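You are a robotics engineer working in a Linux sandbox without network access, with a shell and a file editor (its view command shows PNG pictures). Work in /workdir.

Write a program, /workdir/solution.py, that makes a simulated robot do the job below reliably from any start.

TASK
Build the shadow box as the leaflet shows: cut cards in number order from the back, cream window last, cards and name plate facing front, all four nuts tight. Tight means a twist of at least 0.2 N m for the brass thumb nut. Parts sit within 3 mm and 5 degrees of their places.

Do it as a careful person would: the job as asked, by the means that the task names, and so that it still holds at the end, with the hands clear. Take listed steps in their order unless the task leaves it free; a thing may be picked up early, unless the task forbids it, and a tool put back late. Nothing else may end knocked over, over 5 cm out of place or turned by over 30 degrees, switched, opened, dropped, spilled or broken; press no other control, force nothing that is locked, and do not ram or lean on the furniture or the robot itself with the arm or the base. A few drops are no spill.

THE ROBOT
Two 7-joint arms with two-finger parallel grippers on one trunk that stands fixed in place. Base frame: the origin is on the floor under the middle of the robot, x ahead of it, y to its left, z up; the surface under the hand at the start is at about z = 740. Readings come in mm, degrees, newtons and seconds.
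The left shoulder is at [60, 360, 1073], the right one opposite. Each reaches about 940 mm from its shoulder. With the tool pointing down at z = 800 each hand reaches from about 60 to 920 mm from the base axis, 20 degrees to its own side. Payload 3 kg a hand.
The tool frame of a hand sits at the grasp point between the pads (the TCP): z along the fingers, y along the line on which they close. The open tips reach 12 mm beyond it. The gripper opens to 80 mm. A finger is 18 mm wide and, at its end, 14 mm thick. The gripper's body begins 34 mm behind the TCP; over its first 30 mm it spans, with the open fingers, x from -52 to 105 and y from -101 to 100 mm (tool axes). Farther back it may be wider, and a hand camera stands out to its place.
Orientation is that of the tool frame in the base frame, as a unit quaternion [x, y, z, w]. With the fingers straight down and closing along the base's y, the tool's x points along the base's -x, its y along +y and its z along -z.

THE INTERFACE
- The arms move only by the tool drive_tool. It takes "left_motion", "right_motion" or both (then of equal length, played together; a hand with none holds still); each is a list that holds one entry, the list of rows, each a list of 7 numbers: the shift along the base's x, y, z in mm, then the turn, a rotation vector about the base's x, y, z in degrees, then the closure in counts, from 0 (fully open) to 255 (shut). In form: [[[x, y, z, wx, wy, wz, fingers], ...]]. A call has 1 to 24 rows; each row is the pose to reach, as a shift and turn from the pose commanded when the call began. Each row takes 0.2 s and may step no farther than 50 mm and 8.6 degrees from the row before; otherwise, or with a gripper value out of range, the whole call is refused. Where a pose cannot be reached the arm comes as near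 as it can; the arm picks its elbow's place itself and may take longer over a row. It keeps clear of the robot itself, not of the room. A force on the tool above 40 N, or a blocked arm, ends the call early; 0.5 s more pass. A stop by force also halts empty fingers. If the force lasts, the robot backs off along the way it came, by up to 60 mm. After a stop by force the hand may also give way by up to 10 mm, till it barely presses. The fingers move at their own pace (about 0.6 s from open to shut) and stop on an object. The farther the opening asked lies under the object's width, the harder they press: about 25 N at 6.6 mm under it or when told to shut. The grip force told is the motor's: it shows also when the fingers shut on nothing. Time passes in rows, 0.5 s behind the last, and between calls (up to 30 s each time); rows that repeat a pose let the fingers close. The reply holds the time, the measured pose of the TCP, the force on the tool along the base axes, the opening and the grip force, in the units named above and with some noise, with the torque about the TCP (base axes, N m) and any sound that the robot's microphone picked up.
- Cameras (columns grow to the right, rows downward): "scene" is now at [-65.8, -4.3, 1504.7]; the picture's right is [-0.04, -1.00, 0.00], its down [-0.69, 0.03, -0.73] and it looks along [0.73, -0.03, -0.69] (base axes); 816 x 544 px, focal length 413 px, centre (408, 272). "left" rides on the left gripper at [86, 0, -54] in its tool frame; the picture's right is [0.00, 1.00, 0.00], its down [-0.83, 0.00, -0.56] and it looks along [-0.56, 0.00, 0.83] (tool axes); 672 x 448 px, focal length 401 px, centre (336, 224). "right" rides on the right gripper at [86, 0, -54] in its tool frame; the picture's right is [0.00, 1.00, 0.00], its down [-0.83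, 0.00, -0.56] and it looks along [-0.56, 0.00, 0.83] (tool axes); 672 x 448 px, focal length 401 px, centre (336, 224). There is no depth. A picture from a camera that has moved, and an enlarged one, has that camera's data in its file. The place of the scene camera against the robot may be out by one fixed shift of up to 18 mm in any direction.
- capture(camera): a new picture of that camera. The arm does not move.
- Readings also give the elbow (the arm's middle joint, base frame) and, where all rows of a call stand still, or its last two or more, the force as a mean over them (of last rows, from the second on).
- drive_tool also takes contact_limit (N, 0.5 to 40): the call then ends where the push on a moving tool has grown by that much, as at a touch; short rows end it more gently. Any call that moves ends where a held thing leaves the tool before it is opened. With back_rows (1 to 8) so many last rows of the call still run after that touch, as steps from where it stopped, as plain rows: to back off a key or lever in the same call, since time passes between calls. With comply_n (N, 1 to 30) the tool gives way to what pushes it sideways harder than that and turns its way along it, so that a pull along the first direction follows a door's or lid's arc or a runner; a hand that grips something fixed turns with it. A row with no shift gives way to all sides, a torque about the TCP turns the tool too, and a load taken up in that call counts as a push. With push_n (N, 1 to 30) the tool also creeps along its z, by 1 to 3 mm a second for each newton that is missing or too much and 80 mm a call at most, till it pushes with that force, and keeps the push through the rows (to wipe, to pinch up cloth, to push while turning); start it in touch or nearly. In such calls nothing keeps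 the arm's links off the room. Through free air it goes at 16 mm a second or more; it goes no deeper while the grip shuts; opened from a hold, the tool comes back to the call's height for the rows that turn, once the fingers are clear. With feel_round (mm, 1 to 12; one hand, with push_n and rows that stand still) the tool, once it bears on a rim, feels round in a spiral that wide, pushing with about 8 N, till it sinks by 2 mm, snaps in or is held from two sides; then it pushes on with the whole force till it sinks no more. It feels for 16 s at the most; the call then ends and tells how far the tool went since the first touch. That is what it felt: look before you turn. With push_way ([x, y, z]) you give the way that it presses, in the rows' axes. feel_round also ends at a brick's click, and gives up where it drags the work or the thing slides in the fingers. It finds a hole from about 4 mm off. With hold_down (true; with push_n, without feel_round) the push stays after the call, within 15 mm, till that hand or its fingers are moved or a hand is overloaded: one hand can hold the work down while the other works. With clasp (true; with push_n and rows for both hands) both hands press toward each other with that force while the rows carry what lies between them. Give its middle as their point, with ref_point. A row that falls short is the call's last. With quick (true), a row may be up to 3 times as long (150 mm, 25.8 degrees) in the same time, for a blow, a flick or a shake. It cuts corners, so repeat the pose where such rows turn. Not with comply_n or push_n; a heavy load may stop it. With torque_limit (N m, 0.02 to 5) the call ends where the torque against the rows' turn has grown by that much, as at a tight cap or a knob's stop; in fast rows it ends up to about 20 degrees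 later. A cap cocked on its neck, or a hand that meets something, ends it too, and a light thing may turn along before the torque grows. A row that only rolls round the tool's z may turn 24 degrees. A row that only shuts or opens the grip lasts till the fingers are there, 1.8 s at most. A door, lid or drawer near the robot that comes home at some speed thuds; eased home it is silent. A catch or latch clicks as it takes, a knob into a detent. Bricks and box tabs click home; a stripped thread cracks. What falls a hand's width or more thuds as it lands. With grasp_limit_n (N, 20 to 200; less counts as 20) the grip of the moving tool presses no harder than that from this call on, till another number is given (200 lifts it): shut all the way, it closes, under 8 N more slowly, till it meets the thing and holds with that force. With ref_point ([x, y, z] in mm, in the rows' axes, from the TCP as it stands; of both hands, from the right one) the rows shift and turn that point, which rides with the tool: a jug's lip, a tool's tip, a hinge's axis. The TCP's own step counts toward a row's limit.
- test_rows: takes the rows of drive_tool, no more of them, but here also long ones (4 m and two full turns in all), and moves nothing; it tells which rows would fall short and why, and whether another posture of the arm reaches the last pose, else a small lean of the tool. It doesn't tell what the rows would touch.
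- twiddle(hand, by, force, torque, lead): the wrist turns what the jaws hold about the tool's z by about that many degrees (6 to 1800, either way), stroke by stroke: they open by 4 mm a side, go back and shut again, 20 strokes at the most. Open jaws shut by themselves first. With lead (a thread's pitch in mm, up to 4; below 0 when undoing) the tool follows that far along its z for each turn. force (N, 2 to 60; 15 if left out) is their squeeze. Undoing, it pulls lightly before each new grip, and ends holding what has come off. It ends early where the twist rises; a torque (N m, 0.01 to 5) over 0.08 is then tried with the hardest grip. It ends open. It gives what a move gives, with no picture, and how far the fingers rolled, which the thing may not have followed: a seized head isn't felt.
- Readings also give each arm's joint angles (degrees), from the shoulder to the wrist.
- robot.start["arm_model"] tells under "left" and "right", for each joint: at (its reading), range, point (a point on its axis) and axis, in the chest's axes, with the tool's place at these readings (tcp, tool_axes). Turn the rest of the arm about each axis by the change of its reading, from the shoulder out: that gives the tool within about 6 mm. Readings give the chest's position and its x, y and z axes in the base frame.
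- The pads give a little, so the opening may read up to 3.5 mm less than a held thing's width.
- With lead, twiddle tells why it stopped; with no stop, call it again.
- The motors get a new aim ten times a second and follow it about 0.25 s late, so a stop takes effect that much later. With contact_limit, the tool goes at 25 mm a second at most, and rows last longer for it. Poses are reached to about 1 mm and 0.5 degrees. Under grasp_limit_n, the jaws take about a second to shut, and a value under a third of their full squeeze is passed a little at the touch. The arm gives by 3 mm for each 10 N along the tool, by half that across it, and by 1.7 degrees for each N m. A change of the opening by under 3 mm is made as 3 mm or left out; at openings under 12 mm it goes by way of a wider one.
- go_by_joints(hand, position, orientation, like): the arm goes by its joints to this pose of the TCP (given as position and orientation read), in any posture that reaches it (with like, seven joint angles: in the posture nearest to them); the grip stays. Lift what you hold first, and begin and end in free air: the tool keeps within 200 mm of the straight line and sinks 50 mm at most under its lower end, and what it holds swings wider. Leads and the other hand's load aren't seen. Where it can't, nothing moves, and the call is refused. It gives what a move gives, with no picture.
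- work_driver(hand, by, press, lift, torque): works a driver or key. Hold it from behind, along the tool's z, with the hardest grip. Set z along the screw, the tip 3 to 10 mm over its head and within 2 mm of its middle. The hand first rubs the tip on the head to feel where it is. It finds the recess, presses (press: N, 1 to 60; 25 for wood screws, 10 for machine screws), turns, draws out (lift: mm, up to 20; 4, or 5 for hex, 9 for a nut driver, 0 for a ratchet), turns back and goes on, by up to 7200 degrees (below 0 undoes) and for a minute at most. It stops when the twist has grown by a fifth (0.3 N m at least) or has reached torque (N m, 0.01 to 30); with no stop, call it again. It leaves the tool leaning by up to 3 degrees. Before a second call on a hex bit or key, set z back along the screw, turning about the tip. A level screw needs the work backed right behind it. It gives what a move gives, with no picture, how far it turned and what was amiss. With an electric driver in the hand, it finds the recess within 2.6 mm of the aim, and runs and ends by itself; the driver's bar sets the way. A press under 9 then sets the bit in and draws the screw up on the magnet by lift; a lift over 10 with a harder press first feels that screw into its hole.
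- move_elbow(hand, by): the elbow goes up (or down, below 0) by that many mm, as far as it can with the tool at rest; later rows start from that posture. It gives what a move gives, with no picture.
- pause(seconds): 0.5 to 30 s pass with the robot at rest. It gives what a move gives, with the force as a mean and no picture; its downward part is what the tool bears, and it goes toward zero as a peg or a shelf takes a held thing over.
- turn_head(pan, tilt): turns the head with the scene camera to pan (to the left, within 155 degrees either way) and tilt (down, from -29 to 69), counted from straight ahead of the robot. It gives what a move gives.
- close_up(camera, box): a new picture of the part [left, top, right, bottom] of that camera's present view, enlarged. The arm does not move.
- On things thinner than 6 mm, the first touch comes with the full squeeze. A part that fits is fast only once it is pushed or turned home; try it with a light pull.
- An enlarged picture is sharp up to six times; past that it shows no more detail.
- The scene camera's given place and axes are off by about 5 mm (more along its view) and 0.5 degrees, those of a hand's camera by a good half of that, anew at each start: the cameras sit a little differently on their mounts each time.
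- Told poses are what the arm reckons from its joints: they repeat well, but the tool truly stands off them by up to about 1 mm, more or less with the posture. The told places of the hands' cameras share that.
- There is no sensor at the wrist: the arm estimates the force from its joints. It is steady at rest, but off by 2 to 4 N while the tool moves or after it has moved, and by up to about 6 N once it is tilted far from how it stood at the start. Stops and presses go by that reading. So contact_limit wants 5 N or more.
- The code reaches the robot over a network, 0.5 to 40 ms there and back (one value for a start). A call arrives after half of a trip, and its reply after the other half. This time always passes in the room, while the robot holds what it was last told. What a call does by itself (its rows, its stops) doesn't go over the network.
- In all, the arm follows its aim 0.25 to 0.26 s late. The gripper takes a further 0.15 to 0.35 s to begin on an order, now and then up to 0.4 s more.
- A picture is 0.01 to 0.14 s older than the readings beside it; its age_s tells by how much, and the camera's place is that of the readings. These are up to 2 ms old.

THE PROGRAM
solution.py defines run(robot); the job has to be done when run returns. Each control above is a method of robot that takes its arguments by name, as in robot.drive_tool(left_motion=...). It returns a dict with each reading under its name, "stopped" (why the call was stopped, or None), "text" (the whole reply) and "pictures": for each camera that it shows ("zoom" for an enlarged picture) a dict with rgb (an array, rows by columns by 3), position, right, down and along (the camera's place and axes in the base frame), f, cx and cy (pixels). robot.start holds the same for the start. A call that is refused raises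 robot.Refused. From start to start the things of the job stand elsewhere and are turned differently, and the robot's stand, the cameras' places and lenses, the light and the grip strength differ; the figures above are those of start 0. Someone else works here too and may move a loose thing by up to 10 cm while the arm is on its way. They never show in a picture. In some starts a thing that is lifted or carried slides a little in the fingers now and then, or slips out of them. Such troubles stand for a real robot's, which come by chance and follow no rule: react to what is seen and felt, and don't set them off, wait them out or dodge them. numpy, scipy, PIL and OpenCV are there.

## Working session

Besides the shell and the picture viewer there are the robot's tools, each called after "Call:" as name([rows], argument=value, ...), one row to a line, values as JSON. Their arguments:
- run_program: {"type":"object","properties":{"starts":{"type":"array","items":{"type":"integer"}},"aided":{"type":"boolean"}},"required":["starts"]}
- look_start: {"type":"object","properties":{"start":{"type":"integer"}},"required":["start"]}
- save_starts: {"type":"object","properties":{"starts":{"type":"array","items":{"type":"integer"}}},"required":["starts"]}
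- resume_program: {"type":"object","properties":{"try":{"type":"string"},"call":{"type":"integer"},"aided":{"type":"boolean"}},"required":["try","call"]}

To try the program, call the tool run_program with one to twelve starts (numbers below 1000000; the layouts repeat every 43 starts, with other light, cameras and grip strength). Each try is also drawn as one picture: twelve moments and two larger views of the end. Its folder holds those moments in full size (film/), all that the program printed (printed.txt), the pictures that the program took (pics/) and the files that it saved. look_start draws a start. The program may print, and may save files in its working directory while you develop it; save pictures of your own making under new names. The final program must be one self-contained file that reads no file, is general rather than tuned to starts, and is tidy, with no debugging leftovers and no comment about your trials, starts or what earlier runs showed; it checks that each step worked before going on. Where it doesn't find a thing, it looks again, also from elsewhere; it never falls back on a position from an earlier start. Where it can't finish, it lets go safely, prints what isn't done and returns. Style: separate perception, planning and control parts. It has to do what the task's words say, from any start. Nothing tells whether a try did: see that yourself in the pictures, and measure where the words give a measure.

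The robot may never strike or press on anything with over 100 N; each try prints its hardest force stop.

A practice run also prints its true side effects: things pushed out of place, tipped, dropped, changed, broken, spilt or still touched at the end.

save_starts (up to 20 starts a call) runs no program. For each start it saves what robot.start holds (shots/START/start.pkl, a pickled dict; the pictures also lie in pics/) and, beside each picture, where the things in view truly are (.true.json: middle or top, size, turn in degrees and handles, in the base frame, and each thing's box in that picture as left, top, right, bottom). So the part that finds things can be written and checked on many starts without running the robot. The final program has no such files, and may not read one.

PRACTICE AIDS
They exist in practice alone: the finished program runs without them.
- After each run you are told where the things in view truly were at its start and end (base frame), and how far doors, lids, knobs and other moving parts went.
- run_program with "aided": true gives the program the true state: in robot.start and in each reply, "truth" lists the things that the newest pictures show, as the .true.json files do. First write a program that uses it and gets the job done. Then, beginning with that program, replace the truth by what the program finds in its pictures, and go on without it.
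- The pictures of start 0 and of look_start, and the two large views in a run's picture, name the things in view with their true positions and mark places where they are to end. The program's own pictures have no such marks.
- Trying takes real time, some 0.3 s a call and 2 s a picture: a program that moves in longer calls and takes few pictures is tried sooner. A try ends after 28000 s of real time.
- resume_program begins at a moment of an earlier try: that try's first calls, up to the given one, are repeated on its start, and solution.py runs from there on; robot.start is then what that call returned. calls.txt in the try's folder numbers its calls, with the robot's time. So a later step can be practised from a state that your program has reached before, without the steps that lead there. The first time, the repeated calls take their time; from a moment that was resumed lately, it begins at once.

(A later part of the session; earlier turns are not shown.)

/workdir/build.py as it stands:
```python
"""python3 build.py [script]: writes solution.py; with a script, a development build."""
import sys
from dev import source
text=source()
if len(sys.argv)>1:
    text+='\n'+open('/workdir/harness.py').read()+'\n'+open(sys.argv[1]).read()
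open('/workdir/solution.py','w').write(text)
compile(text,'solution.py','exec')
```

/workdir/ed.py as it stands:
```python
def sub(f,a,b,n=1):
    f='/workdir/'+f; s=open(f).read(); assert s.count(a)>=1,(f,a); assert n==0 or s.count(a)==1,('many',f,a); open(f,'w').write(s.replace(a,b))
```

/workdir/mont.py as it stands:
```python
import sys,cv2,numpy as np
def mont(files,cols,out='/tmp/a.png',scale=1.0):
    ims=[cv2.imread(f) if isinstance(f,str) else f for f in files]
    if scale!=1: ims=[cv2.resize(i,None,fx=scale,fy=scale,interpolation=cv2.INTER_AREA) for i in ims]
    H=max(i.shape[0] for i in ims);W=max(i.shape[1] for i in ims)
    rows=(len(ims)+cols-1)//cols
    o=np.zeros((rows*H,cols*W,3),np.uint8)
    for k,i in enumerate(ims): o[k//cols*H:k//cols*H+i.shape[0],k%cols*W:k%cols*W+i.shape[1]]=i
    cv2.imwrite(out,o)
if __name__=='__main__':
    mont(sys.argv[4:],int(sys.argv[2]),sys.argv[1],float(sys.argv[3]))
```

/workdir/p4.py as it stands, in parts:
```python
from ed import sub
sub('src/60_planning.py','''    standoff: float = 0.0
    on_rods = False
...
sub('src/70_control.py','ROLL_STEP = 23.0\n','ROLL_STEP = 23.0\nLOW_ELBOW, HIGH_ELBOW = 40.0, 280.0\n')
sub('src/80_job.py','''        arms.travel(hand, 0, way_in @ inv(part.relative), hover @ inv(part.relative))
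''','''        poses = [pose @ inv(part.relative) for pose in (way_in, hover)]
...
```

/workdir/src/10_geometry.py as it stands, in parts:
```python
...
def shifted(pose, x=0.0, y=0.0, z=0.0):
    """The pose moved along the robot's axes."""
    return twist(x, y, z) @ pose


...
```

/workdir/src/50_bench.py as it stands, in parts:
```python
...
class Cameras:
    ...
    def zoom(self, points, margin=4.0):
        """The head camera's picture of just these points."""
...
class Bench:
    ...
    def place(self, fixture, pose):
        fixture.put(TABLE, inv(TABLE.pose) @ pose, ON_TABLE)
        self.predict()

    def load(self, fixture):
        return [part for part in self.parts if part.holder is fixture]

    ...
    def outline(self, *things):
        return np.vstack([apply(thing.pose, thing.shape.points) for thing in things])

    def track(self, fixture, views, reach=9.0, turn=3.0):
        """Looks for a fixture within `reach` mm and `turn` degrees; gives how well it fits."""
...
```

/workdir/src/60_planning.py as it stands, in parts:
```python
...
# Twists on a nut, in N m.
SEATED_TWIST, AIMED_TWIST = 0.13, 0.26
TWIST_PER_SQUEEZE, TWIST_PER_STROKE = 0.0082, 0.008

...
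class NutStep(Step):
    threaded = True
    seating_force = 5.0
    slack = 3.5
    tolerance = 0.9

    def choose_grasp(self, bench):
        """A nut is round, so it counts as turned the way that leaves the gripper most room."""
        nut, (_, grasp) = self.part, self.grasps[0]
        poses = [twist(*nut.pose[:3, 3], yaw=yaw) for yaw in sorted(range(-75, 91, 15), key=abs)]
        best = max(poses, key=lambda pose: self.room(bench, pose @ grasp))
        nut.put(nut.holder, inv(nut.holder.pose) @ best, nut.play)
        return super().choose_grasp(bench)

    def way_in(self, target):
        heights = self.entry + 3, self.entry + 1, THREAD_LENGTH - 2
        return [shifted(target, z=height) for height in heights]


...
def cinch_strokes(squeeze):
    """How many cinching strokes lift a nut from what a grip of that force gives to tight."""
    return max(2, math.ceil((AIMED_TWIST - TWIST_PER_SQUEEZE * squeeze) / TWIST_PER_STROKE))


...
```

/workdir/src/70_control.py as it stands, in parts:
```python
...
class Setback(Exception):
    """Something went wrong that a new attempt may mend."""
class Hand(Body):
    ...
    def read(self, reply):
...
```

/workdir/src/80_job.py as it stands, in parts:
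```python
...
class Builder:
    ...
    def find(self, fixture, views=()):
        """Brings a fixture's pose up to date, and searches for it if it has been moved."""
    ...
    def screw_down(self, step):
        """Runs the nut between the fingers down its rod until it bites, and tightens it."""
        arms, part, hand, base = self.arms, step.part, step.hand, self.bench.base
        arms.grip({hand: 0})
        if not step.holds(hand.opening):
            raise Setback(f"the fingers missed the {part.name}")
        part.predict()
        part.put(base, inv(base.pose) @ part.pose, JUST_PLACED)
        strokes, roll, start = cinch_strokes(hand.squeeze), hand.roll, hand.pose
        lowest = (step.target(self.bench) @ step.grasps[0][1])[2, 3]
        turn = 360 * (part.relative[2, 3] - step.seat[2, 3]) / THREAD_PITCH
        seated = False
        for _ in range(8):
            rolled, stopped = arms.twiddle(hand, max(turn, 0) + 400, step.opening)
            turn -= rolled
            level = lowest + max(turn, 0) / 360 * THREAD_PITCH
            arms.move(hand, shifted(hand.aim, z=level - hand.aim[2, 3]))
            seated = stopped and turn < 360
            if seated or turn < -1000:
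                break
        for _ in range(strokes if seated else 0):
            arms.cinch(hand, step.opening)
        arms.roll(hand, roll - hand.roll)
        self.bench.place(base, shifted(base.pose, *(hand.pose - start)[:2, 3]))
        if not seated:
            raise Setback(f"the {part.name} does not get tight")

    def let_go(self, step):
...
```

```bash
cd /workdir; ls runs/050_start769762/pics | grep png | tr '\n' ' ' | rev | cut -c1-700 | rev; echo; ls runs/046_start100/pics | grep png | tr '\n' ' ' | rev | cut -c1-800 | rev; echo; cat src/30_fitting.py
```

```text
# ======================================================================================
# Perception, part 1: fitting the edges of known shapes to pictures
# ======================================================================================

ORIENTATIONS = 12
EDGE_THRESHOLD = 2.5


class View:
    """A picture, the told pose of its camera and the corrections to that pose."""

    def __init__(self, picture, mount, sway, blocks):
        self.image = picture["rgb"].astype(np.float32)
        self.focal = float(picture["f"])
        self.centre = np.array([picture["cx"], picture["cy"]], float) - 0.5
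        axes = np.column_stack([picture["right"], picture["down"], picture["along"]])
        self.told = np.eye(4)
        self.told[:3, :3] = Rotation.from_matrix(axes).as_matrix()
        self.told[:3, 3] = picture["position"]
        self.mount = mount
        self.sway = Body(None, np.eye(4), sway)
        self.blocks = blocks

    @property
    def pose(self):
        return self.told @ self.sway.pose @ self.mount.pose

    def pixels(self, local):
        return self.focal * local[..., :2] / np.maximum(local[..., 2:], 1.0) + self.centre

    def project(self, points):
        return self.pixels(apply(inv(self.pose), points))

    def contains(self, pixels, margin=0.0):
        size = np.array(self.image.shape[1::-1]) - 1.0
        return np.all((pixels >= margin) & (pixels <= size - margin), axis=-1)

    def sample(self, pixels):
        """Colours at a 2-d array of pixel positions."""
        pixels = np.ascontiguousarray(pixels, np.float32)
        return cv2.remap(self.image, pixels, None, cv2.INTER_LINEAR,
                         borderMode=cv2.BORDER_REPLICATE)

    def unhidden(self, points, bodies):
        """Which points no block of the robot or of the bodies hides."""
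        eye = self.pose[:3, 3]
        clear = np.ones(len(points), bool)
        for frame, bounds in self.blocks + [b for body in bodies for b in body.blocks()]:
            back = inv(frame)
            start = apply(back, eye)
            way = apply(back, points) - start
            way[np.abs(way) < 1e-9] = 1e-9
            low, high = (bounds[0] + 0.2 - start) / way, (bounds[1] - 0.2 - start) / way
            enter = np.minimum(low, high).max(axis=1)
            leave = np.maximum(low, high).min(axis=1)
            clear &= ~((enter < leave) & (enter < 1.0) & (enter > 0.0))
        return clear

    def edge_maps(self):
        """For each orientation, how much every pixel looks like an edge (0 to 1)."""
        smooth = cv2.GaussianBlur(self.image, (0, 0), 0.7)
        dx = cv2.Sobel(smooth, cv2.CV_32F, 1, 0) / 8
        dy = cv2.Sobel(smooth, cv2.CV_32F, 0, 1) / 8
        xx, xy, yy = (dx * dx).sum(2), (dx * dy).sum(2), (dy * dy).sum(2)
        maps = []
        for angle in np.arange(ORIENTATIONS) * math.pi / ORIENTATIONS:
            cos, sin = math.cos(angle), math.sin(angle)
            across = np.maximum(cos * cos * xx + 2 * cos * sin * xy + sin * sin * yy, 0)
            along = np.maximum(xx + yy - across, 0)
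            strength = np.maximum(np.sqrt(across) - 2 * np.sqrt(along) - 1, 0)
            maps.append(strength / (strength + 5))
        return maps


class Outline:
    """The visible edge samples of one body in one view, and the picture's edges near them."""

    def __init__(self, view, body, scene):
        self.view, self.body = view, body
        shape, relative = body.shape, inv(view.pose) @ body.pose
        rays = shape.points - inv(relative)[:3, 3]
        sideways = unit(np.cross(shape.tangents, rays))
        points = shape.points + shape.bulges[:, None] * sideways
        local = apply(relative, points)
        keep = (local[:, 2] > 20) & view.contains(view.pixels(local), 4)
        keep &= np.einsum("ijk,ik->ij", shape.faces, rays).prod(axis=1) <= 0
        others = [body] + [other for other in scene if other is not body]
        keep[keep] = view.unhidden(apply(body.pose, points[keep]), others)
        self.points = points[keep]
        self.normals = unit((sideways[keep] @ relative[:3, :3].T)[:, :2])
        self.pixels = view.pixels(local[keep])
        self.scale = view.focal / np.median(local[keep, 2]) if keep.any() else 1.0
        self.targets = self.pixels
        self.found = np.zeros(len(self.points), bool)

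    def search(self, reach):
        """Looks across each sample for the nearest clear edge within `reach` mm."""
        if not len(self.points):
            return self
        self.reach = float(np.clip(reach * self.scale, 2.0, 40.0))
        half = math.ceil(self.reach) + 2
        offsets = np.arange(-half, half + 0.01, 0.5)
        tangents = self.normals[:, ::-1] * (1, -1)
        line = self.pixels[:, None] + offsets[None, :, None] * self.normals[:, None]
        profile = np.mean([self.view.sample(line + step * tangents[:, None])
                           for step in (-2, -1, 0, 1, 2)], axis=0)
        slope = norm(gaussian_filter1d(profile, 1.4, axis=1, order=1), axis=2) * 2
        left, mid, right = slope[:, :-2], slope[:, 1:-1], slope[:, 2:]
        peak = (mid > left) & (mid >= right) & (mid > EDGE_THRESHOLD)
        peak &= np.abs(offsets[1:-1]) <= self.reach
        nearness = np.exp(-0.5 * (offsets[1:-1] / (0.6 * self.reach)) ** 2)
        best = np.argmax(peak * np.sqrt(np.minimum(mid, 20)) * nearness, axis=1)
        pick = np.arange(len(best)), best
        bend = np.minimum(left[pick] - 2 * mid[pick] + right[pick], -1e-6)
        place = offsets[1:-1][best] + np.clip(0.25 * (left[pick] - right[pick]) / bend, -0.5, 0.5)
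        self.targets = self.pixels + place[:, None] * self.normals
        self.found = peak[pick]
        return self

    def linearise(self):
        """Pixel misfits, and their change with twists of the body and of the camera."""
        relative = inv(self.view.pose) @ self.body.pose
        local = apply(relative, self.points)
        misfit = ((self.view.pixels(local) - self.targets) * self.normals).sum(1)
        depth = local[:, 2:]
        lean = (self.normals * local[:, :2]).sum(1, keepdims=True) / depth
        slope = np.c_[self.normals, -lean] * self.view.focal / depth
        own = slope @ relative[:3, :3]
        by_body = np.c_[own, np.radians(np.cross(self.points, own))]
        by_camera = -np.c_[slope, np.radians(np.cross(local, slope))]
        return misfit, by_body, by_camera

    def matched(self):
        """Which samples have an edge of the picture within half a millimetre."""
        if not len(self.points):
            return self.found
        return self.found & (np.abs(self.linearise()[0]) < max(0.9, 0.5 * self.scale))


def solve_step(outlines, unknowns):
    """One robust Gauss-Newton step on the poses of the unknowns."""
    slot = {id(unknown): 6 * i for i, unknown in enumerate(unknowns)}
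    stiffness = np.concatenate([1 / np.maximum(u.slack, 1e-3) ** 2 for u in unknowns])
    strain = np.concatenate([untwist(inv(u.expected) @ u.pose) for u in unknowns])
    normal, pull = np.diag(stiffness), -stiffness * strain
    for outline in outlines:
        if not outline.found.any():
            continue
        misfit, by_body, by_camera = outline.linearise()
        cutoff = max(1.2, 0.8 * outline.reach)
        weight = outline.found * np.maximum(1 - (misfit / cutoff) ** 2, 0) ** 2
        weight /= (0.3 + 0.25 * cutoff) ** 2
        rows = np.zeros((len(misfit), len(pull)))
        for unknown, part in ((outline.body, by_body), (outline.view.mount, by_camera),
                              (outline.view.sway, by_camera)):
            if id(unknown) in slot:
                rows[:, slot[id(unknown)]:slot[id(unknown)] + 6] = part
        normal += rows.T @ (rows * weight[:, None])
        pull -= rows.T @ (weight * misfit)
    for unknown, step in zip(unknowns, np.linalg.solve(normal, pull).reshape(-1, 6)):
        unknown.pose = unknown.pose @ twist(*step)


def fit(views, bodies, scene=(), also=(), reaches=(2.5, 1.5, 0.9, 0.6, 0.5), known=()):
    """Refines the bodies' poses (and the unknowns in `also`) until their edges fit the views.

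    `known` holds further pairs of a view and a body whose pose is certain. Gives for each body
    the share of its visible samples that lie on edges of the pictures.
    """
    scene = list(bodies) + [body for body in scene if body not in bodies]
    unknowns = list(bodies) + list(also)
    for reach in reaches:
        outlines = [Outline(view, body, scene).search(reach) for view in views for body in bodies]
        outlines += [Outline(view, body, ()).search(reach) for view, body in known]
        for _ in range(3):
            solve_step(outlines, unknowns)
    return [matched_share([o for o in outlines if o.body is body]) for body in bodies]


def matched_share(outlines):
    matched = np.concatenate([outline.matched() for outline in outlines])
    return matched.sum() / max(len(matched), 20)


def snap(views, body, spans, step, scene=(), taken=()):
    """Moves a body to the best pose on a grid of twists, `step` mm apart at its rim.

    Places near the points in `taken` are ruled out.
    """
    radius = norm(body.shape.points, axis=1).max()
    steps = [step] * 3 + [math.degrees(step / radius)] * 3
    ranges = [np.arange(-math.ceil(span / size), math.ceil(span / size) + 1) * size
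              for span, size in zip(spans, steps)]
    grid = np.array(list(itertools.product(*ranges)))
    turns = Rotation.from_rotvec(grid[:, 3:], degrees=True).as_matrix()
    score = -0.02 * norm(grid / np.maximum(spans, 1e-6), axis=1) ** 2
    for point in taken:
        score -= 10 * (norm(apply(body.pose, grid[:, :3]) - point, axis=1) < radius)
    for view in views:
        outline = Outline(view, body, scene)
        if len(outline.points) < 10:
            continue
        chosen = np.linspace(0, len(outline.points) - 1, min(250, len(outline.points))).astype(int)
        angles = np.arctan2(outline.normals[chosen, 1], outline.normals[chosen, 0])
        bins = np.round(angles / np.pi * ORIENTATIONS).astype(int) % ORIENTATIONS
        width = 2 * int(0.4 * step * outline.scale) + 1
        maps = np.array([cv2.blur(cv2.dilate(m, np.ones((width, width))), (width, width))
                         for m in view.edge_maps])
        relative = inv(view.pose) @ body.pose
        for first in range(0, len(grid), 4000):
            part = slice(first, first + 4000)
            moved = outline.points[chosen] @ turns[part].transpose(0, 2, 1) + grid[part, None, :3]
            pixels = np.round(view.pixels(apply(relative, moved))).astype(int)
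            columns = np.clip(pixels[..., 0], 0, maps.shape[2] - 1)
            rows = np.clip(pixels[..., 1], 0, maps.shape[1] - 1)
            score[part] += maps[bins, rows, columns].sum(1) / 250
    body.pose = body.pose @ twist(*grid[np.argmax(score)])

bash: rev: command not found
bash: rev: command not found
bash: rev: command not found
bash: rev: command not found
```

```bash
cd /workdir; ls runs/050_start769762/pics | grep png | tail -44 | tr '\n' ' '; echo; ls runs/046_start100/pics | grep png | tail -50| tr '\n' ' '; echo; ls runs/046_start100
```

```text
360_left.png 363_zoom.png 364_right.png 377_zoom.png 378_right.png 385_zoom.png 386_right.png 391_zoom.png 392_right.png 401_zoom.png 402_right.png 409_zoom.png 410_right.png 413_zoom.png 414_right.png 423_zoom.png 424_right.png 452_zoom.png 453_right.png 457_zoom.png 458_right.png 478_zoom.png 479_right.png 481_zoom.png 482_right.png 491_zoom.png 492_right.png 521_zoom.png 522_right.png 524_zoom.png 525_right.png 534_zoom.png 535_right.png 563_zoom.png 564_right.png 567_zoom.png 568_right.png 577_zoom.png 578_right.png 605_zoom.png 606_right.png 607_zoom.png 609_zoom.png 610_zoom.png 
372_zoom.png 373_left.png 376_zoom.png 377_right.png 390_zoom.png 391_right.png 398_zoom.png 399_right.png 403_zoom.png 404_right.png 414_zoom.png 415_right.png 424_zoom.png 425_right.png 427_zoom.png 428_right.png 438_zoom.png 439_right.png 467_zoom.png 468_right.png 472_zoom.png 473_right.png 477_zoom.png 479_right.png 481_right.png 484_zoom.png 485_right.png 505_zoom.png 506_right.png 508_zoom.png 509_right.png 518_zoom.png 519_right.png 548_zoom.png 549_right.png 551_zoom.png 552_right.png 561_zoom.png 562_right.png 589_zoom.png 590_right.png 592_zoom.png 593_right.png 603_zoom.png 604_right.png 631_zoom.png 632_right.png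 633_zoom.png 635_zoom.png 636_zoom.png 
calls.txt
film
film.png
pics
printed.txt
solution.py
```

```bash
cd /workdir; a=runs/050_start769762/pics; b=runs/046_start100/pics; python3 mont.py /tmp/m1.png 4 0.6 $a/452_zoom.png $a/453_right.png $a/478_zoom.png $a/479_right.png $b/467_zoom.png $b/468_right.png $b/472_zoom.png $b/473_right.png $b/484_zoom.png $b/485_right.png $b/505_zoom.png $b/506_right.png
```

```text
(no output)
```

View /tmp/m1.png

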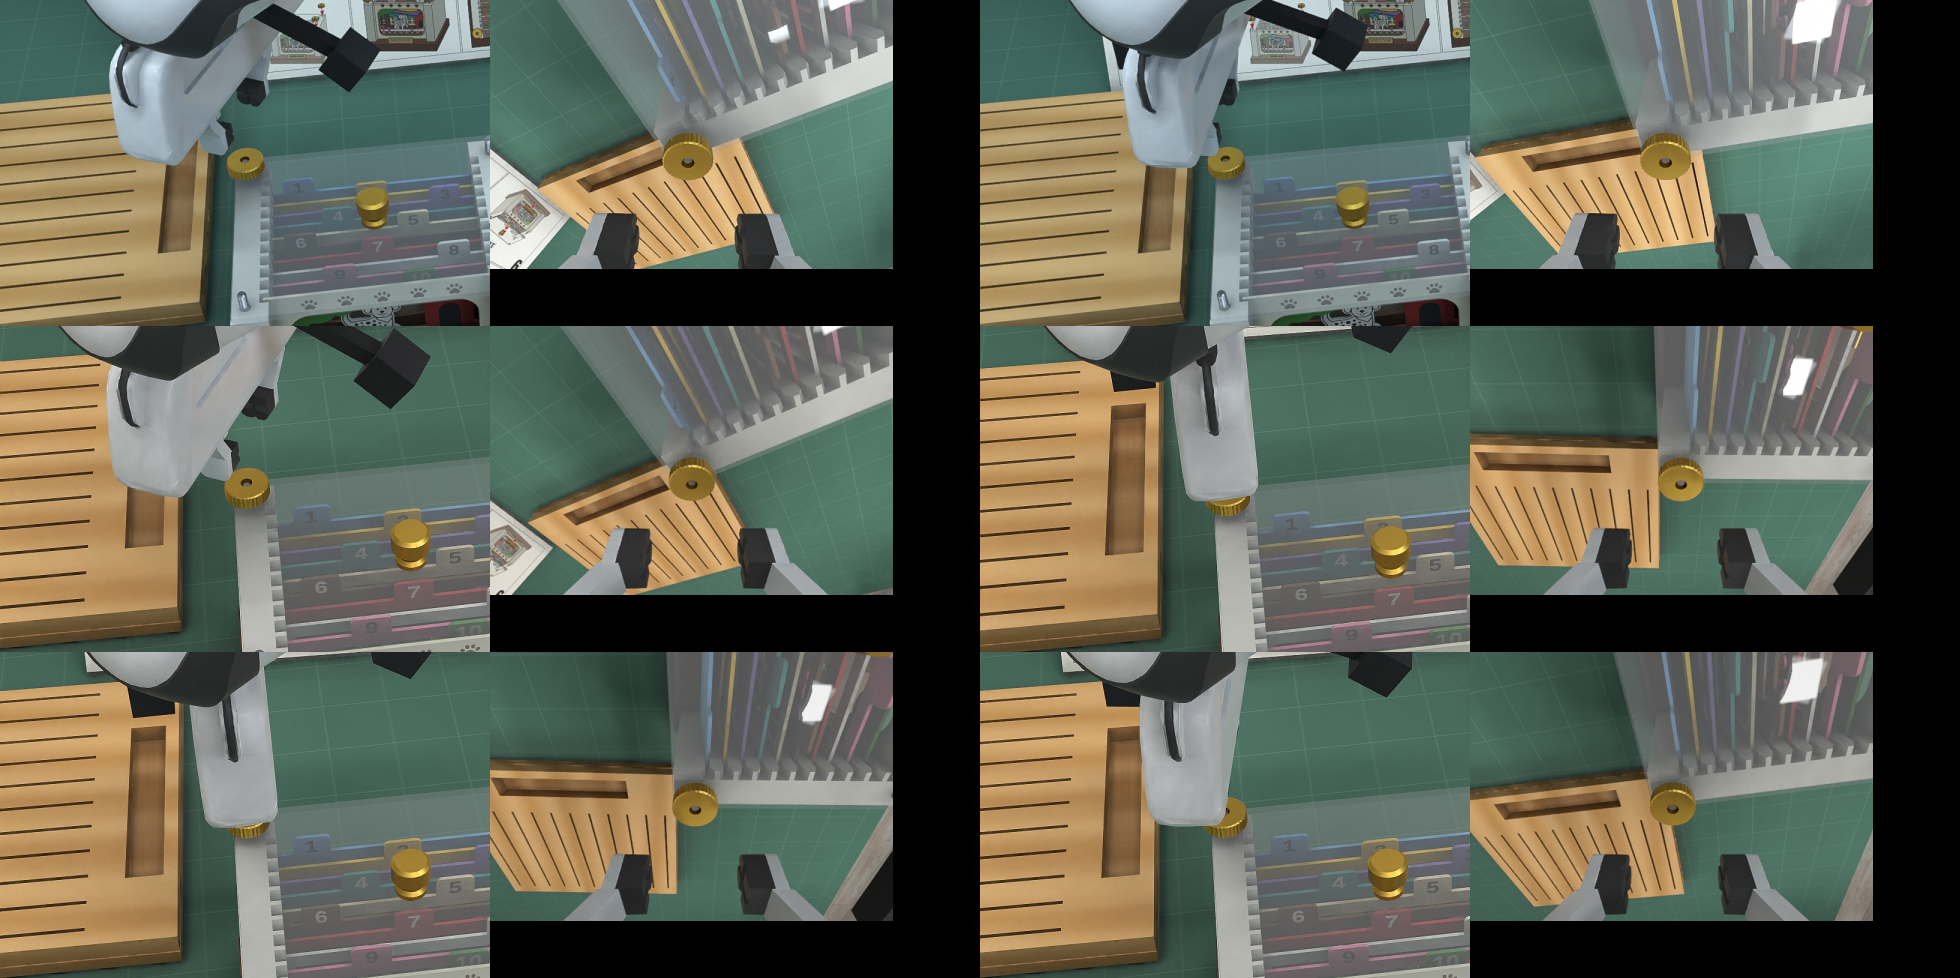

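```bash
cd /workdir; cat full.py; cat > /tmp/g.py <<'E'
import re,glob,numpy as np
np.set_printoptions(precision=2,suppress=True,linewidth=200)
for f in sorted(glob.glob('runs/04[0-9]*/printed.txt')+glob.glob('runs/05*/printed.txt')):
    L=open(f).read().split('\n')
    for i,l in enumerate(L):
        if re.match(r'\s+nut [12] ',l) and 'measure' in L[i-1] and 'base' in L[i+1] and any('twiddle' in x for x in L[max(0,i-40):i]):
            j=max(k for k in range(i) if 'measure' in L[k] and k<i-1)
            if not any('twiddle' in x for x in L[j:i]): continue
            print(f[5:20],l.strip()[:32],'|',L[i+1].strip()[:24],L[i+1].strip()[-7:],'|',L[i-2][L[i-2].find("'] ")+2:][:5],L[i-2][L[i-2].find('moved'):][:28])
E
python3 /tmp/g.py | head -70
```

```text
QUICK=False
def run(robot):
    b=begin(robot)
    try: b.build(); log('BUILT')
    except Setback as s:
        log('GAVE UP',s); P.capture(camera='scene')
        try: b.give_up()
        except Exception: traceback.print_exc(file=sys.stdout)
    except Exception: traceback.print_exc(file=sys.stdout)
041_start4/prin nut 1 0.95 [-0.01  0.17  0.2  -0 | base 0.91 [ 0.15  0.15    -0.04] |  0.87 moved [-0.18 -0.85 -0.22] 0.
041_start4/prin nut 2 0.95 [-0.39 -0.09  0.24  0 | base 0.93 [-0.29  0.01    -0.05] |  0.8  moved [ 3.1   0.89 -1.94] 0.
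041_start53/pri nut 1 0.96 [ 0.03 -0.35  0.07  0 | base 0.9 [ 0.11 -0.27  0  -0.06] |  0.8  moved [-0.24 -0.97 -0.03] 0.
041_start53/pri nut 2 0.96 [ 0.18 -0.1  -0.17  0 | base 0.97 [ 0.11 -0.13    -0.05] |  0.84 moved [ 0.81 -1.41  0.  ] 0.
042_start46/pri nut 1 0.98 [-0.28  0.15  0.61  0 | base 0.99 [-0.04 -0.08     0.01] |  0.72 moved [ 0.17  0.21 -0.56] 0.
042_start46/pri nut 2 0.96 [ 0.04  0.    1.2  -0 | base 0.96 [ 2.54 -1.02    -0.75] |  0.69 moved [-0.88  0.39  0.14] 0.
042_start58/pri nut 1 0.99 [-0.39  0.14  1.03  0 | base 0.93 [0.18 0.28 0.    0.04] |  0.87 moved [0.29 0.64 0.02] 0.7s
042_start58/pri nut 2 0.97 [-0.24  0.11  0.53  0 | base 0.92 [-0.2   0.1      0.05] |  0.91 moved [ 0.3  -0.01 -0.1 ] 0.
042_start63/pri nut 1 0.94 [-0.33  0.08  0.15 -0 | base 0.92 [-0.48 -0.08    -0.06] |  0.81 moved [ 0.23  0.24 -0.02] 0.
042_start63/pri nut 2 0.97 [-0.38  0.17  0.24 -0 | base 0.8 [-0.28  0.15  0  -0.06] |  0.84 moved [0.2  0.26 0.14] 0.5s
042_start68/pri nut 1 0.97 [ 0.08  0.04  0.26  0 | base 0.94 [-0.02  0.06     0.06] |  0.87 moved [-0.25  0.59 -0.1 ] 0.
042_start68/pri nut 2 0.98 [-0.02  0.07  0.52  0 | base 0.85 [-0.71  0.46     0.52] |  0.86 moved [ 0.22  0.58 -0.09] 0.
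042_start81/pri nut 1 0.95 [ 0.53 -0.11  0.77  0 | base 0.95 [ 0.79 -0.2      0.01] |  0.77 moved [-0.95  0.72  0.03] 0.
042_start81/pri nut 2 0.97 [ 0.15 -0.12  0.76 -0 | base 0.75 [-0.16  0.3      0.41] |  0.78 moved [-0.54  0.56 -0.08] 0.
049_start151/pr nut 1 0.95 [ 0.04  0.01  0.18  0 | base 0.97 [-0.1   0.11    -0.08] |  0.88 moved [0.17 0.51 0.02] 0.3s
051_start130/pr nut 1 0.96 [-0.31  0.1  -0.06  0 | base 0.91 [-0.31  0.13    -0.02] |  0.93 moved [-0.3   0.06  0.01] 0.
```

```bash
cd /workdir; python3 - <<'E'
from ed import sub
sub('src/60_planning.py','''SEATED_TWIST, AIMED_TWIST = 0.13, 0.26
TWIST_PER_SQUEEZE, TWIST_PER_STROKE = 0.0082, 0.008''','''SEATED_TWIST, AIMED_TWIST = 0.13, 0.27
TWIST_PER_SQUEEZE, TWIST_PER_STROKE = 0.007, 0.008''')
sub('src/60_planning.py','return max(2, math.ceil((AIMED','return max(3, math.ceil((AIMED')
sub('src/60_planning.py','''    slack = 3.5
    tolerance = 0.9
''','''    slack = 3.5
''')
sub('src/80_job.py','''        self.bench.place(base, shifted(base.pose, *(hand.pose - start)[:2, 3]))
        if not seated:
            raise Setback(f"the {part.name} does not get tight")
''','''        self.follow_base((hand.pose - start)[:2, 3])
        if not seated:
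            raise Setback(f"the {part.name} does not get tight")

    def follow_base(self, shift):
        """Keeps track of the box, which shifts with the hand and turns while a nut is tightened."""
        bench, base = self.bench, self.bench.base
        bench.place(base, shifted(base.pose, *shift))
        bench.track(base, [self.cameras.zoom(bench.outline(base, *bench.load(base)))], 12, 5)
''')
E
python3 build.py full.py; python3 lint.py | head -3
```

```text
undefined: set()
```

Call:
run_program(starts=[769762,100,130,46])

```text
start 769762: the program ran to its end; ended at 1579 s after 628 calls; force stops 0; side effects: none; picture: runs/053_start769762/film.png
truly, at the start (base frame, mm): shadow box base middle [707.0, 5.0, 814.0], turned -97.0 degrees; grooved side middle [715.0, 172.0, 808.0], turned 90.0 degrees; grooved side middle [715.0, -369.0, 814.0], turned -90.0 degrees; blue cut card middle [787.0, 287.0, 807.0], turned -90.0 degrees; yellow cut card middle [622.0, 287.0, 807.0], turned -90.0 degrees; purple cut card middle [717.0, 287.0, 807.0], turned -90.0 degrees; teal cut card middle [835.0, 287.0, 807.0], turned -90.0 degrees; beige cut card middle [670.0, 287.0, 807.0], turned -90.0 degrees; brown cut card middle [764.0, 287.0, 807.0], turned -90.0 degrees; red cut card middle [599.0, 287.0, 807.0], turned -90.0 degrees; white cut card middle [693.0, 287.0, 807.0], turned -90.0 degrees; pink cut card middle [811.0, 287.0, 807.0], turned -90.0 degrees; green cut card middle [646.0, 287.0, 808.0], turned -90.0 degrees; cream window card middle [740.0, 287.0, 808.0], turned -90.0 degrees; clear top plate middle [763.0, -238.0, 784.0], turned -90.0 degrees; brass name plate middle [610.0, -238.0, 769.0], turned -90.0 degrees
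truly, at the end (base frame, mm): shadow box base middle [528.0, 12.0, 814.0], turned -91.0 degrees; grooved side middle [538.0, 96.0, 818.0], turned 89.0 degrees; grooved side middle [534.0, -73.0, 818.0], turned -91.0 degrees; blue cut card middle [591.0, 11.0, 817.0], turned -91.0 degrees; yellow cut card middle [581.0, 12.0, 817.0], turned -91.0 degrees; purple cut card middle [570.0, 12.0, 817.0], turned -91.0 degrees; teal cut card middle [559.0, 11.0, 817.0], turned -91.0 degrees; beige cut card middle [548.0, 11.0, 817.0], turned -91.0 degrees; brown cut card middle [537.0, 11.0, 817.0], turned -91.0 degrees; red cut card middle [525.0, 13.0, 817.0], turned -91.0 degrees; white cut card middle [514.0, 12.0, 817.0], turned -91.0 degrees; pink cut card middle [503.0, 12.0, 817.0], turned -91.0 degrees; green cut card middle [492.0, 12.0, 817.0], turned -91.0 degrees; cream window card middle [481.0, 12.0, 817.0], turned -91.0 degrees; clear top plate middle [536.0, 12.0, 888.0], turned -91.0 degrees; brass name plate middle [452.0, 14.0, 766.0], turned -91.0 degrees
'fingers rolled: 900.0', 'strokes: 6']
[582 t=1468] twiddle (np.float64(1502.5986134885716), 38) (900.0, None) force [0.2 1.4 0.5] at [472.2 -72.3 894.9] roll 97.7
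[584 t=1506] STOPPED twiddle the twist at the wrist rose to the torque asked for [379.8, 500.1, 1000.0] [472.3, -72.8, 893.7]
[584 t=1506] twiddle ['fingers rolled: 223.0', 'strokes: 4', 'stopped: the twist at the wrist rose to the torque asked for']
[584 t=1506] twiddle (np.float64(602.5986134885716), 38) (223.0, 'the twist at the wrist rose to the torque asked for') force [-0.4 -0.6  0.3] at [472.3 -72.8 893.7] roll -71.3
[589 t=1513] cinch at [472.3 -73.  893. ] roll 88.1
[593 t=1521] cinch at [472.1 -72.6 893.5] roll 92.3
[597 t=1529] cinch at [471.8 -73.  893. ] roll 92.0
[601 t=1537] cinch at [472.1 -72.9 893.3] roll 92.3
[605 t=1545] cinch at [472.2 -72.7 893.4] roll 91.5
[609 t=1553] cinch at [471.6 -73.  893.3] roll 92.2
[613 t=1561] cinch at [471.9 -73.3 893.6] roll 91.7
[617 t=1569] cinch at [472.2 -72.9 893.2] roll 92.5
[619 t=1571] track base (12, 5) ['0619_scene'] 0.83 [533.69  12.54  -1.28] moved [-1.57 -1.17 -0.7 ] 0.4s
[624 t=1574] track base () ['0623_scene', '0624_right'] 0.87 [534.43  12.27  -1.22] moved [ 0.74 -0.25  0.06] 0.6s
[624 t=1574] measure ['0623_scene', '0624_right'] sway [ 0.06  0.19 -0.06] [ 0.5  -0.5   0.66]
       nut 4 0.99 [ 0.1   0.34  0.14  0.08  0.   -0.  ]
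       base 0.95 [ 0.1   0.1   0.    0.    0.   -0.02]
       left side 1.0 [ 0.1   0.09  0.12 -0.03  0.   -0.02]
       right side 0.95 [-0.09 -0.08  0.1   0.05  0.01 -0.01]
[624 t=1574] MARK install18
[624 t=1574] ===== return_rack
[625 t=1574] track rack (9, 3) ['0625_scene'] 0.98 [715.16 287.42   0.18] moved [-1.3  -0.11  0.  ] 0.0s
[625 t=1574] MARK return_rack
[625 t=1574] ===== inspect
[627 t=1579] track base (9, 3) ['0627_scene'] 0.83 [533.71  12.13  -1.28] moved [-0.82 -0.26 -0.05] 0.4s
[628 t=1579] measure ['0628_scene'] sway [ 0.22  0.44 -0.36]
       base 0.94 [ 0.07  0.1   0.    0.    0.   -0.03]
       left side 0.91 [-0.26  0.2  -0.07  0.02  0.05  0.04]
       right side 0.87 [ 0.32 -0.22  0.14 -0.08 -0.01 -0.02]
       name plate 1.0 [0.4  0.26 0.16 0.   0.03 0.07]
       top plate 0.79 [ 0.31 -0.19  0.18 -0.45  0.16 -0.44]
       nut 1 0.93 [ 0.01 -0.15  0.    0.03  0.    0.  ]
       nut 2 0.94 [-0.15  0.18 -0.04 -0.03 -0.01 -0.  ]
       nut 3 0.9 [ 0.05  0.21  0.02 -0.04  0.03 -0.  ]
       nut 4 0.96 [ 0.07 -0.03 -0.03 -0.01  0.03  0.  ]
[628 t=1579] MARK inspect
[628 t=1579] BUILT

start 100: the program ran to its end; ended at 273 s after 184 calls; force stops 0; side effects: none; picture: runs/053_start100/film.png
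truly, at the start (base frame, mm): shadow box base middle [664.0, -85.0, 814.0], turned -7.0 degrees; grooved side middle [715.0, 72.0, 808.0], turned 90.0 degrees; grooved side middle [714.0, -465.0, 814.0], turned -89.0 degrees; blue cut card middle [787.0, 187.0, 807.0], turned -90.0 degrees; yellow cut card middle [622.0, 187.0, 807.0], turned -90.0 degrees; purple cut card middle [717.0, 187.0, 807.0], turned -90.0 degrees; teal cut card middle [835.0, 187.0, 807.0], turned -90.0 degrees; beige cut card middle [670.0, 187.0, 807.0], turned -90.0 degrees; brown cut card middle [764.0, 187.0, 807.0], turned -90.0 degrees; red cut card middle [599.0, 187.0, 807.0], turned -90.0 degrees; white cut card middle [693.0, 187.0, 807.0], turned -90.0 degrees; pink cut card middle [811.0, 187.0, 807.0], turned -90.0 degrees; green cut card middle [646.0, 187.0, 808.0], turned -90.0 degrees; cream window card middle [740.0, 187.0, 808.0], turned -90.0 degrees; clear top plate middle [759.0, -333.0, 784.0], turned -89.0 degrees; brass name plate middle [606.0, -336.0, 769.0], turned -89.0 degrees
truly, at the end (base frame, mm): shadow box base middle [480.0, -89.0, 814.0], turned -89.0 degrees; grooved side middle [486.0, -5.0, 818.0], turned 91.0 degrees; grooved side middle [488.0, -173.0, 818.0], turned -89.0 degrees; blue cut card middle [542.0, -89.0, 817.0], turned -89.0 degrees; yellow cut card middle [531.0, -88.0, 817.0], turned -89.0 degrees; purple cut card middle [729.0, 168.0, 819.0], turned -90.0 degrees; teal cut card middle [835.0, 187.0, 807.0], turned -90.0 degrees; beige cut card middle [670.0, 187.0, 807.0], turned -90.0 degrees; brown cut card middle [764.0, 187.0, 807.0], turned -90.0 degrees; red cut card middle [599.0, 187.0, 807.0], turned -90.0 degrees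; white cut card middle [690.0, 187.0, 807.0], turned -90.0 degrees; pink cut card middle [811.0, 187.0, 807.0], turned -90.0 degrees; green cut card middle [646.0, 187.0, 808.0], turned -90.0 degrees; cream window card middle [741.0, 187.0, 807.0], turned -90.0 degrees; clear top plate middle [759.0, -333.0, 784.0], turned -89.0 degrees; brass name plate middle [606.0, -336.0, 769.0], turned -89.0 degrees
 ]
Trying again: the purple card 3 is not to be seen in the fingers.
[150 t=242] SETBACK the purple card 3 is not to be seen in the fingers
[156 t=245] track base () ['0155_scene', '0156_left'] 0.97 [487.45 -88.63   0.6 ] moved [0.23 0.05 0.01] 0.1s
[156 t=245] measure ['0155_scene', '0156_left'] sway [-0.06  0.05 -0.11] [-0.04 -0.33  0.34]
       purple card 3 0.47 [ 0.  0.  0. -0.  0. -0.]
       base 0.94 [0.09 0.12 0.   0.   0.   0.  ]
       left side 0.98 [-0.06 -0.14  0.08 -0.16  0.01 -0.04]
       right side 0.97 [-0.11 -0.13  0.05  0.    0.06  0.02]
Trying again: the purple card 3 is not to be seen in the fingers.
[156 t=245] SETBACK the purple card 3 is not to be seen in the fingers
[162 t=249] track base () ['0161_scene', '0162_left'] 0.97 [487.7  -88.55   0.59] moved [ 0.17 -0.04 -0.01] 0.1s
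[162 t=249] measure ['0161_scene', '0162_left'] sway [-0.11  0.05 -0.15] [ 0.11 -0.3   0.39]
       purple card 3 0.45 [ 0.  0.  0.  0. -0.  0.]
       base 0.97 [ 0.04  0.18  0.    0.    0.   -0.01]
       left side 0.98 [ 0.06  0.14 -0.01 -0.01  0.01  0.  ]
       right side 0.97 [-0.01 -0.11 -0.03  0.01 -0.03 -0.03]
Trying again: the purple card 3 is not to be seen in the fingers.
[162 t=249] SETBACK the purple card 3 is not to be seen in the fingers
[168 t=254] track base () ['0167_scene', '0168_left'] 0.98 [487.57 -88.74   0.58] moved [-0.18 -0.37  0.  ] 0.1s
[168 t=254] measure ['0167_scene', '0168_left'] sway [-0.02  0.05 -0.11] [ 0.09 -0.34  0.38]
       purple card 3 0.48 [-0.  0.  0.  0. -0. -0.]
       base 0.98 [-0.01  0.18  0.    0.    0.    0.  ]
       left side 0.99 [ 0.03  0.24 -0.01  0.04 -0.02 -0.01]
       right side 0.98 [ 0.04 -0.23  0.02 -0.02 -0.02  0.01]
Trying again: the purple card 3 is not to be seen in the fingers.
[168 t=254] SETBACK the purple card 3 is not to be seen in the fingers
[174 t=258] track base () ['0173_scene', '0174_left'] 0.98 [487.54 -88.58   0.59] moved [-0.02 -0.01  0.01] 0.1s
[174 t=258] measure ['0173_scene', '0174_left'] sway [-0.09  0.05 -0.08] [ 0.1  -0.39  0.49]
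       purple card 3 0.45 [ 0. -0.  0.  0. -0.  0.]
       base 0.98 [ 0.    0.15  0.    0.    0.   -0.01]
       left side 0.99 [ 0.03  0.14  0.03 -0.    0.01 -0.  ]
       right side 0.97 [-0.09 -0.11  0.    0.02  0.03 -0.  ]
[174 t=258] GAVE UP the purple card 3 is not to be seen in the fingers
[175 t=258] SETBACK the purple card 3 is not to be seen in the fingers
[180 t=266] feel limit 6 left 0.2 force [-0.5  0.3  1.4] at [715.8 134.4 864.7]

start 130: the program ran to its end; ended at 1444 s after 548 calls; force stops 0; side effects: none; picture: runs/053_start130/film.png
truly, at the start (base frame, mm): shadow box base middle [654.0, -135.0, 814.0], turned -98.0 degrees; grooved side middle [665.0, 22.0, 808.0], turned 90.0 degrees; grooved side middle [665.0, -519.0, 814.0], turned -90.0 degrees; blue cut card middle [737.0, 137.0, 807.0], turned -90.0 degrees; yellow cut card middle [572.0, 137.0, 807.0], turned -90.0 degrees; purple cut card middle [667.0, 137.0, 807.0], turned -90.0 degrees; teal cut card middle [785.0, 137.0, 807.0], turned -90.0 degrees; beige cut card middle [620.0, 137.0, 807.0], turned -90.0 degrees; brown cut card middle [714.0, 137.0, 807.0], turned -90.0 degrees; red cut card middle [549.0, 137.0, 807.0], turned -90.0 degrees; white cut card middle [643.0, 137.0, 807.0], turned -90.0 degrees; pink cut card middle [761.0, 137.0, 807.0], turned -90.0 degrees; green cut card middle [596.0, 137.0, 808.0], turned -90.0 degrees; cream window card middle [690.0, 137.0, 808.0], turned -90.0 degrees; clear top plate middle [713.0, -388.0, 784.0], turned -90.0 degrees; brass name plate middle [560.0, -388.0, 769.0], turned -90.0 degrees
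truly, at the end (base frame, mm): shadow box base middle [479.0, -141.0, 814.0], turned -90.0 degrees; grooved side middle [488.0, -58.0, 818.0], turned 90.0 degrees; grooved side middle [486.0, -226.0, 818.0], turned -90.0 degrees; blue cut card middle [542.0, -141.0, 817.0], turned -90.0 degrees; yellow cut card middle [531.0, -143.0, 817.0], turned -90.0 degrees; purple cut card middle [520.0, -142.0, 817.0], turned -90.0 degrees; teal cut card middle [509.0, -143.0, 817.0], turned -90.0 degrees; beige cut card middle [498.0, -142.0, 817.0], turned -90.0 degrees; brown cut card middle [487.0, -143.0, 817.0], turned -90.0 degrees; red cut card middle [476.0, -143.0, 817.0], turned -90.0 degrees; white cut card middle [465.0, -143.0, 817.0], turned -90.0 degrees; pink cut card middle [454.0, -143.0, 817.0], turned -90.0 degrees; green cut card middle [443.0, -143.0, 817.0], turned -90.0 degrees; cream window card middle [432.0, -142.0, 817.0], turned -90.0 degrees; clear top plate middle [487.0, -141.0, 888.0], turned -90.0 degrees; brass name plate middle [403.0, -141.0, 766.0], turned -90.0 degrees
4.9, 45.2)]
[520 t=1306] twiddle ['fingers rolled: 1080.0', 'strokes: 7']
[520 t=1306] twiddle (np.float64(2576.6921801228136), 38) (1080.0, None) force [ 0.2 -0.7 -0.9] at [ 424.  -227.7  897.4] roll 105.9
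[522 t=1375] twiddle ['fingers rolled: 890.0', 'strokes: 6']
[522 t=1375] twiddle (np.float64(1496.6921801228136), 38) (890.0, None) force [ 0.2 -0.2  0.1] at [ 424.4 -227.3  895.3] roll 97.8
[524 t=1411] STOPPED twiddle the twist at the wrist rose to the torque asked for [380.0, 499.9, 1000.0] [424.2, -227.8, 893.4]
[524 t=1411] twiddle ['fingers rolled: 209.0', 'strokes: 4', 'stopped: the twist at the wrist rose to the torque asked for']
[524 t=1411] twiddle (np.float64(606.6921801228136), 38) (209.0, 'the twist at the wrist rose to the torque asked for') force [ 0.1 -1.   0.2] at [ 424.2 -227.8  893.4] roll -104.0
[529 t=1418] cinch at [ 423.8 -227.8  893.4] roll 88.8
[533 t=1426] cinch at [ 423.7 -227.8  893.6] roll 91.4
[537 t=1434] cinch at [ 424.3 -227.4  893.2] roll 92.1
[539 t=1436] track base (12, 5) ['0539_scene'] 0.75 [ 486.27 -140.8    -0.23] moved [-0.81 -0.3  -0.11] 0.4s
[544 t=1439] track base () ['0543_scene', '0544_right'] 0.78 [ 486.39 -141.55   -0.34] moved [ 0.12 -0.75 -0.11] 0.6s
[544 t=1439] measure ['0543_scene', '0544_right'] sway [ 0.18  0.05 -0.09] [0.22 0.04 0.34]
       nut 4 0.95 [ 0.08 -0.05  0.    0.03 -0.04  0.  ]
       base 0.96 [-0.08 -0.24  0.    0.    0.   -0.  ]
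       left side 0.98 [-0.26  0.22 -0.13  0.02  0.    0.12]
       right side 0.87 [ 0.05  0.19  0.08  0.   -0.02 -0.02]
[544 t=1439] MARK install18
[544 t=1439] ===== return_rack
[545 t=1439] track rack (9, 3) ['0545_scene'] 0.98 [667.71 136.47  -0.02] moved [ 0.04 -0.25 -0.01] 0.0s
[545 t=1439] MARK return_rack
[545 t=1439] ===== inspect
[547 t=1444] track base (9, 3) ['0547_scene'] 0.8 [ 486.86 -141.42   -0.32] moved [0.55 0.38 0.02] 0.4s
[548 t=1444] measure ['0548_scene'] sway [ 0.   -0.06 -0.56]
       base 0.89 [-0.07 -0.13  0.    0.    0.   -0.03]
       left side 0.89 [-0.2  -0.32  0.14 -0.07 -0.06  0.05]
       right side 0.92 [ 0.27  0.09  0.27 -0.01  0.02 -0.03]
       name plate 0.96 [ 0.07  0.07  0.05 -0.06  0.01  0.12]
       top plate 0.85 [ 0.79  0.31 -0.67  0.52 -0.07  0.45]
       nut 1 0.97 [ 0.06 -0.28  0.09  0.   -0.03  0.  ]
       nut 2 0.91 [-0.06 -0.08 -0.01 -0.01 -0.   -0.  ]
       nut 3 0.93 [-0.37  0.02 -0.15 -0.03 -0.01  0.  ]
       nut 4 0.91 [-0.05 -0.18 -0.04  0.02  0.02  0.  ]
[548 t=1444] MARK inspect
[548 t=1444] BUILT

start 46: the program ran to its end; ended at 1454 s after 570 calls; force stops 0; side effects: none; picture: runs/053_start46/film.png
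truly, at the start (base frame, mm): shadow box base middle [760.0, -84.0, 814.0], turned -89.0 degrees; grooved side middle [765.0, 72.0, 808.0], turned 90.0 degrees; grooved side middle [765.0, -469.0, 814.0], turned -90.0 degrees; blue cut card middle [837.0, 187.0, 807.0], turned -90.0 degrees; yellow cut card middle [672.0, 187.0, 807.0], turned -90.0 degrees; purple cut card middle [767.0, 187.0, 807.0], turned -90.0 degrees; teal cut card middle [885.0, 187.0, 807.0], turned -90.0 degrees; beige cut card middle [720.0, 187.0, 807.0], turned -90.0 degrees; brown cut card middle [814.0, 187.0, 807.0], turned -90.0 degrees; red cut card middle [649.0, 187.0, 807.0], turned -90.0 degrees; white cut card middle [743.0, 187.0, 807.0], turned -90.0 degrees; pink cut card middle [861.0, 187.0, 807.0], turned -90.0 degrees; green cut card middle [696.0, 187.0, 808.0], turned -90.0 degrees; cream window card middle [790.0, 187.0, 808.0], turned -90.0 degrees; clear top plate middle [813.0, -338.0, 784.0], turned -90.0 degrees; brass name plate middle [660.0, -338.0, 769.0], turned -90.0 degrees
truly, at the end (base frame, mm): shadow box base middle [489.0, -92.0, 814.0], turned -91.0 degrees; grooved side middle [498.0, -8.0, 818.0], turned 89.0 degrees; grooved side middle [496.0, -176.0, 818.0], turned -91.0 degrees; blue cut card middle [552.0, -93.0, 817.0], turned -91.0 degrees; yellow cut card middle [541.0, -93.0, 817.0], turned -91.0 degrees; purple cut card middle [765.0, 182.0, 807.0], turned -90.0 degrees; teal cut card middle [519.0, -92.0, 817.0], turned -91.0 degrees; beige cut card middle [508.0, -93.0, 817.0], turned -91.0 degrees; brown cut card middle [497.0, -92.0, 817.0], turned -91.0 degrees; red cut card middle [486.0, -92.0, 817.0], turned -91.0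 degrees; white cut card middle [475.0, -92.0, 817.0], turned -91.0 degrees; pink cut card middle [464.0, -92.0, 817.0], turned -91.0 degrees; green cut card middle [453.0, -93.0, 817.0], turned -91.0 degrees; cream window card middle [442.0, -92.0, 817.0], turned -91.0 degrees; clear top plate middle [497.0, -92.0, 888.0], turned -91.0 degrees; brass name plate middle [413.0, -91.0, 766.0], turned -91.0 degrees
] cinch at [ 433.  -178.6  893.7] roll 92.3
[550 t=1424] cinch at [ 433.  -178.6  893.6] roll 92.0
[552 t=1426] track base (12, 5) ['0552_scene'] 0.81 [496.68 -92.43  -0.81] moved [ 0.42 -0.49 -0.17] 0.4s
[557 t=1430] track base () ['0556_scene', '0557_right'] 0.78 [496.23 -92.5   -0.78] moved [-0.44 -0.07  0.02] 0.6s
[557 t=1430] measure ['0556_scene', '0557_right'] sway [0.2  0.32 0.08] [ 0.13 -0.13  0.49]
       nut 4 0.9 [-0.31  0.05  0.15 -0.16 -0.1  -0.  ]
       base 0.93 [-0.28  0.06  0.    0.    0.    0.09]
       left side 0.98 [-0.25  0.08 -0.28 -0.03  0.09  0.03]
       right side 0.86 [ 0.24 -0.02  0.16  0.02 -0.01  0.03]
[557 t=1430] MARK install18
[557 t=1430] ===== return_rack
[558 t=1430] track rack (9, 3) ['0558_scene'] 0.83 [703.96 182.57  -3.09] moved [-0.41 -0.31  0.01] 0.2s
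[560 t=1437] POSTURE drive_tool left [-0.2, 9.2, 16.2, 141.6, -52.2, 9.5, 62.6] [188.9, 336.7, 1371.9] [553.4, 168.8, 906.7]
[561 t=1437] track rack () ['0561_left'] 0.86 [702.91 183.37  -3.16] moved [-1.09  0.75 -0.07] 0.1s
[562 t=1440] POSTURE drive_tool left [11.2, 28.2, 2.2, 128.7, -98.1, 5.0, 107.0] [276.9, 314.0, 1313.1] [553.0, 169.0, 792.5]
[563 t=1442] POSTURE drive_tool left [8.0, 32.4, 5.7, 125.7, -106.3, 7.0, 114.2] [295.0, 318.1, 1296.0] [553.2, 169.1, 767.3]
[563 t=1442] feel limit 10 left 0.3 force [0.2 0.1 2. ] at [553.2 169.1 767.3]
[564 t=1447] POSTURE drive_tool left [6.6, 37.8, 6.4, 117.9, -83.3, 8.1, 92.2] [316.2, 321.0, 1272.2] [620.8, 164.5, 767.1]
[565 t=1448] POSTURE drive_tool left [7.2, 37.5, 5.9, 118.2, -84.8, 8.0, 94.2] [314.1, 319.9, 1273.9] [617.7, 164.3, 767.4]
[568 t=1454] track rack (9, 3) ['0568_scene'] 0.87 [767.36 180.76  -0.17] moved [ 3.6  -5.08  0.08] 0.1s
[568 t=1454] MARK return_rack
[568 t=1454] ===== inspect
[569 t=1454] track base (9, 3) ['0569_scene'] 0.83 [496.99 -92.59  -0.77] moved [ 1.03 -0.15 -0.08] 0.4s
[570 t=1454] measure ['0570_scene'] sway [0.03 0.15 0.52]
       base 0.96 [-0.27  0.16  0.    0.    0.   -0.03]
       left side 0.88 [-0.57  0.02  0.05 -0.    0.11 -0.01]
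       right side 0.95 [ 0.44 -0.37  0.04 -0.03 -0.06  0.04]
       name plate 1.0 [-0.37 -0.01 -0.02 -0.01 -0.01 -0.17]
       top plate 0.9 [-0.89  0.16  0.6   0.13  0.09  0.02]
       nut 1 0.91 [-0.2  -0.05 -0.08  0.01  0.01 -0.  ]
       nut 2 0.91 [ 0.11 -0.25  0.06 -0.01  0.04 -0.  ]
       nut 3 0.89 [ 0.27 -0.13  0.07 -0.03  0.   -0.  ]
       nut 4 0.93 [-0.08  0.2  -0.07 -0.    0.01  0.  ]
[570 t=1454] MARK inspect
[570 t=1454] BUILT
```

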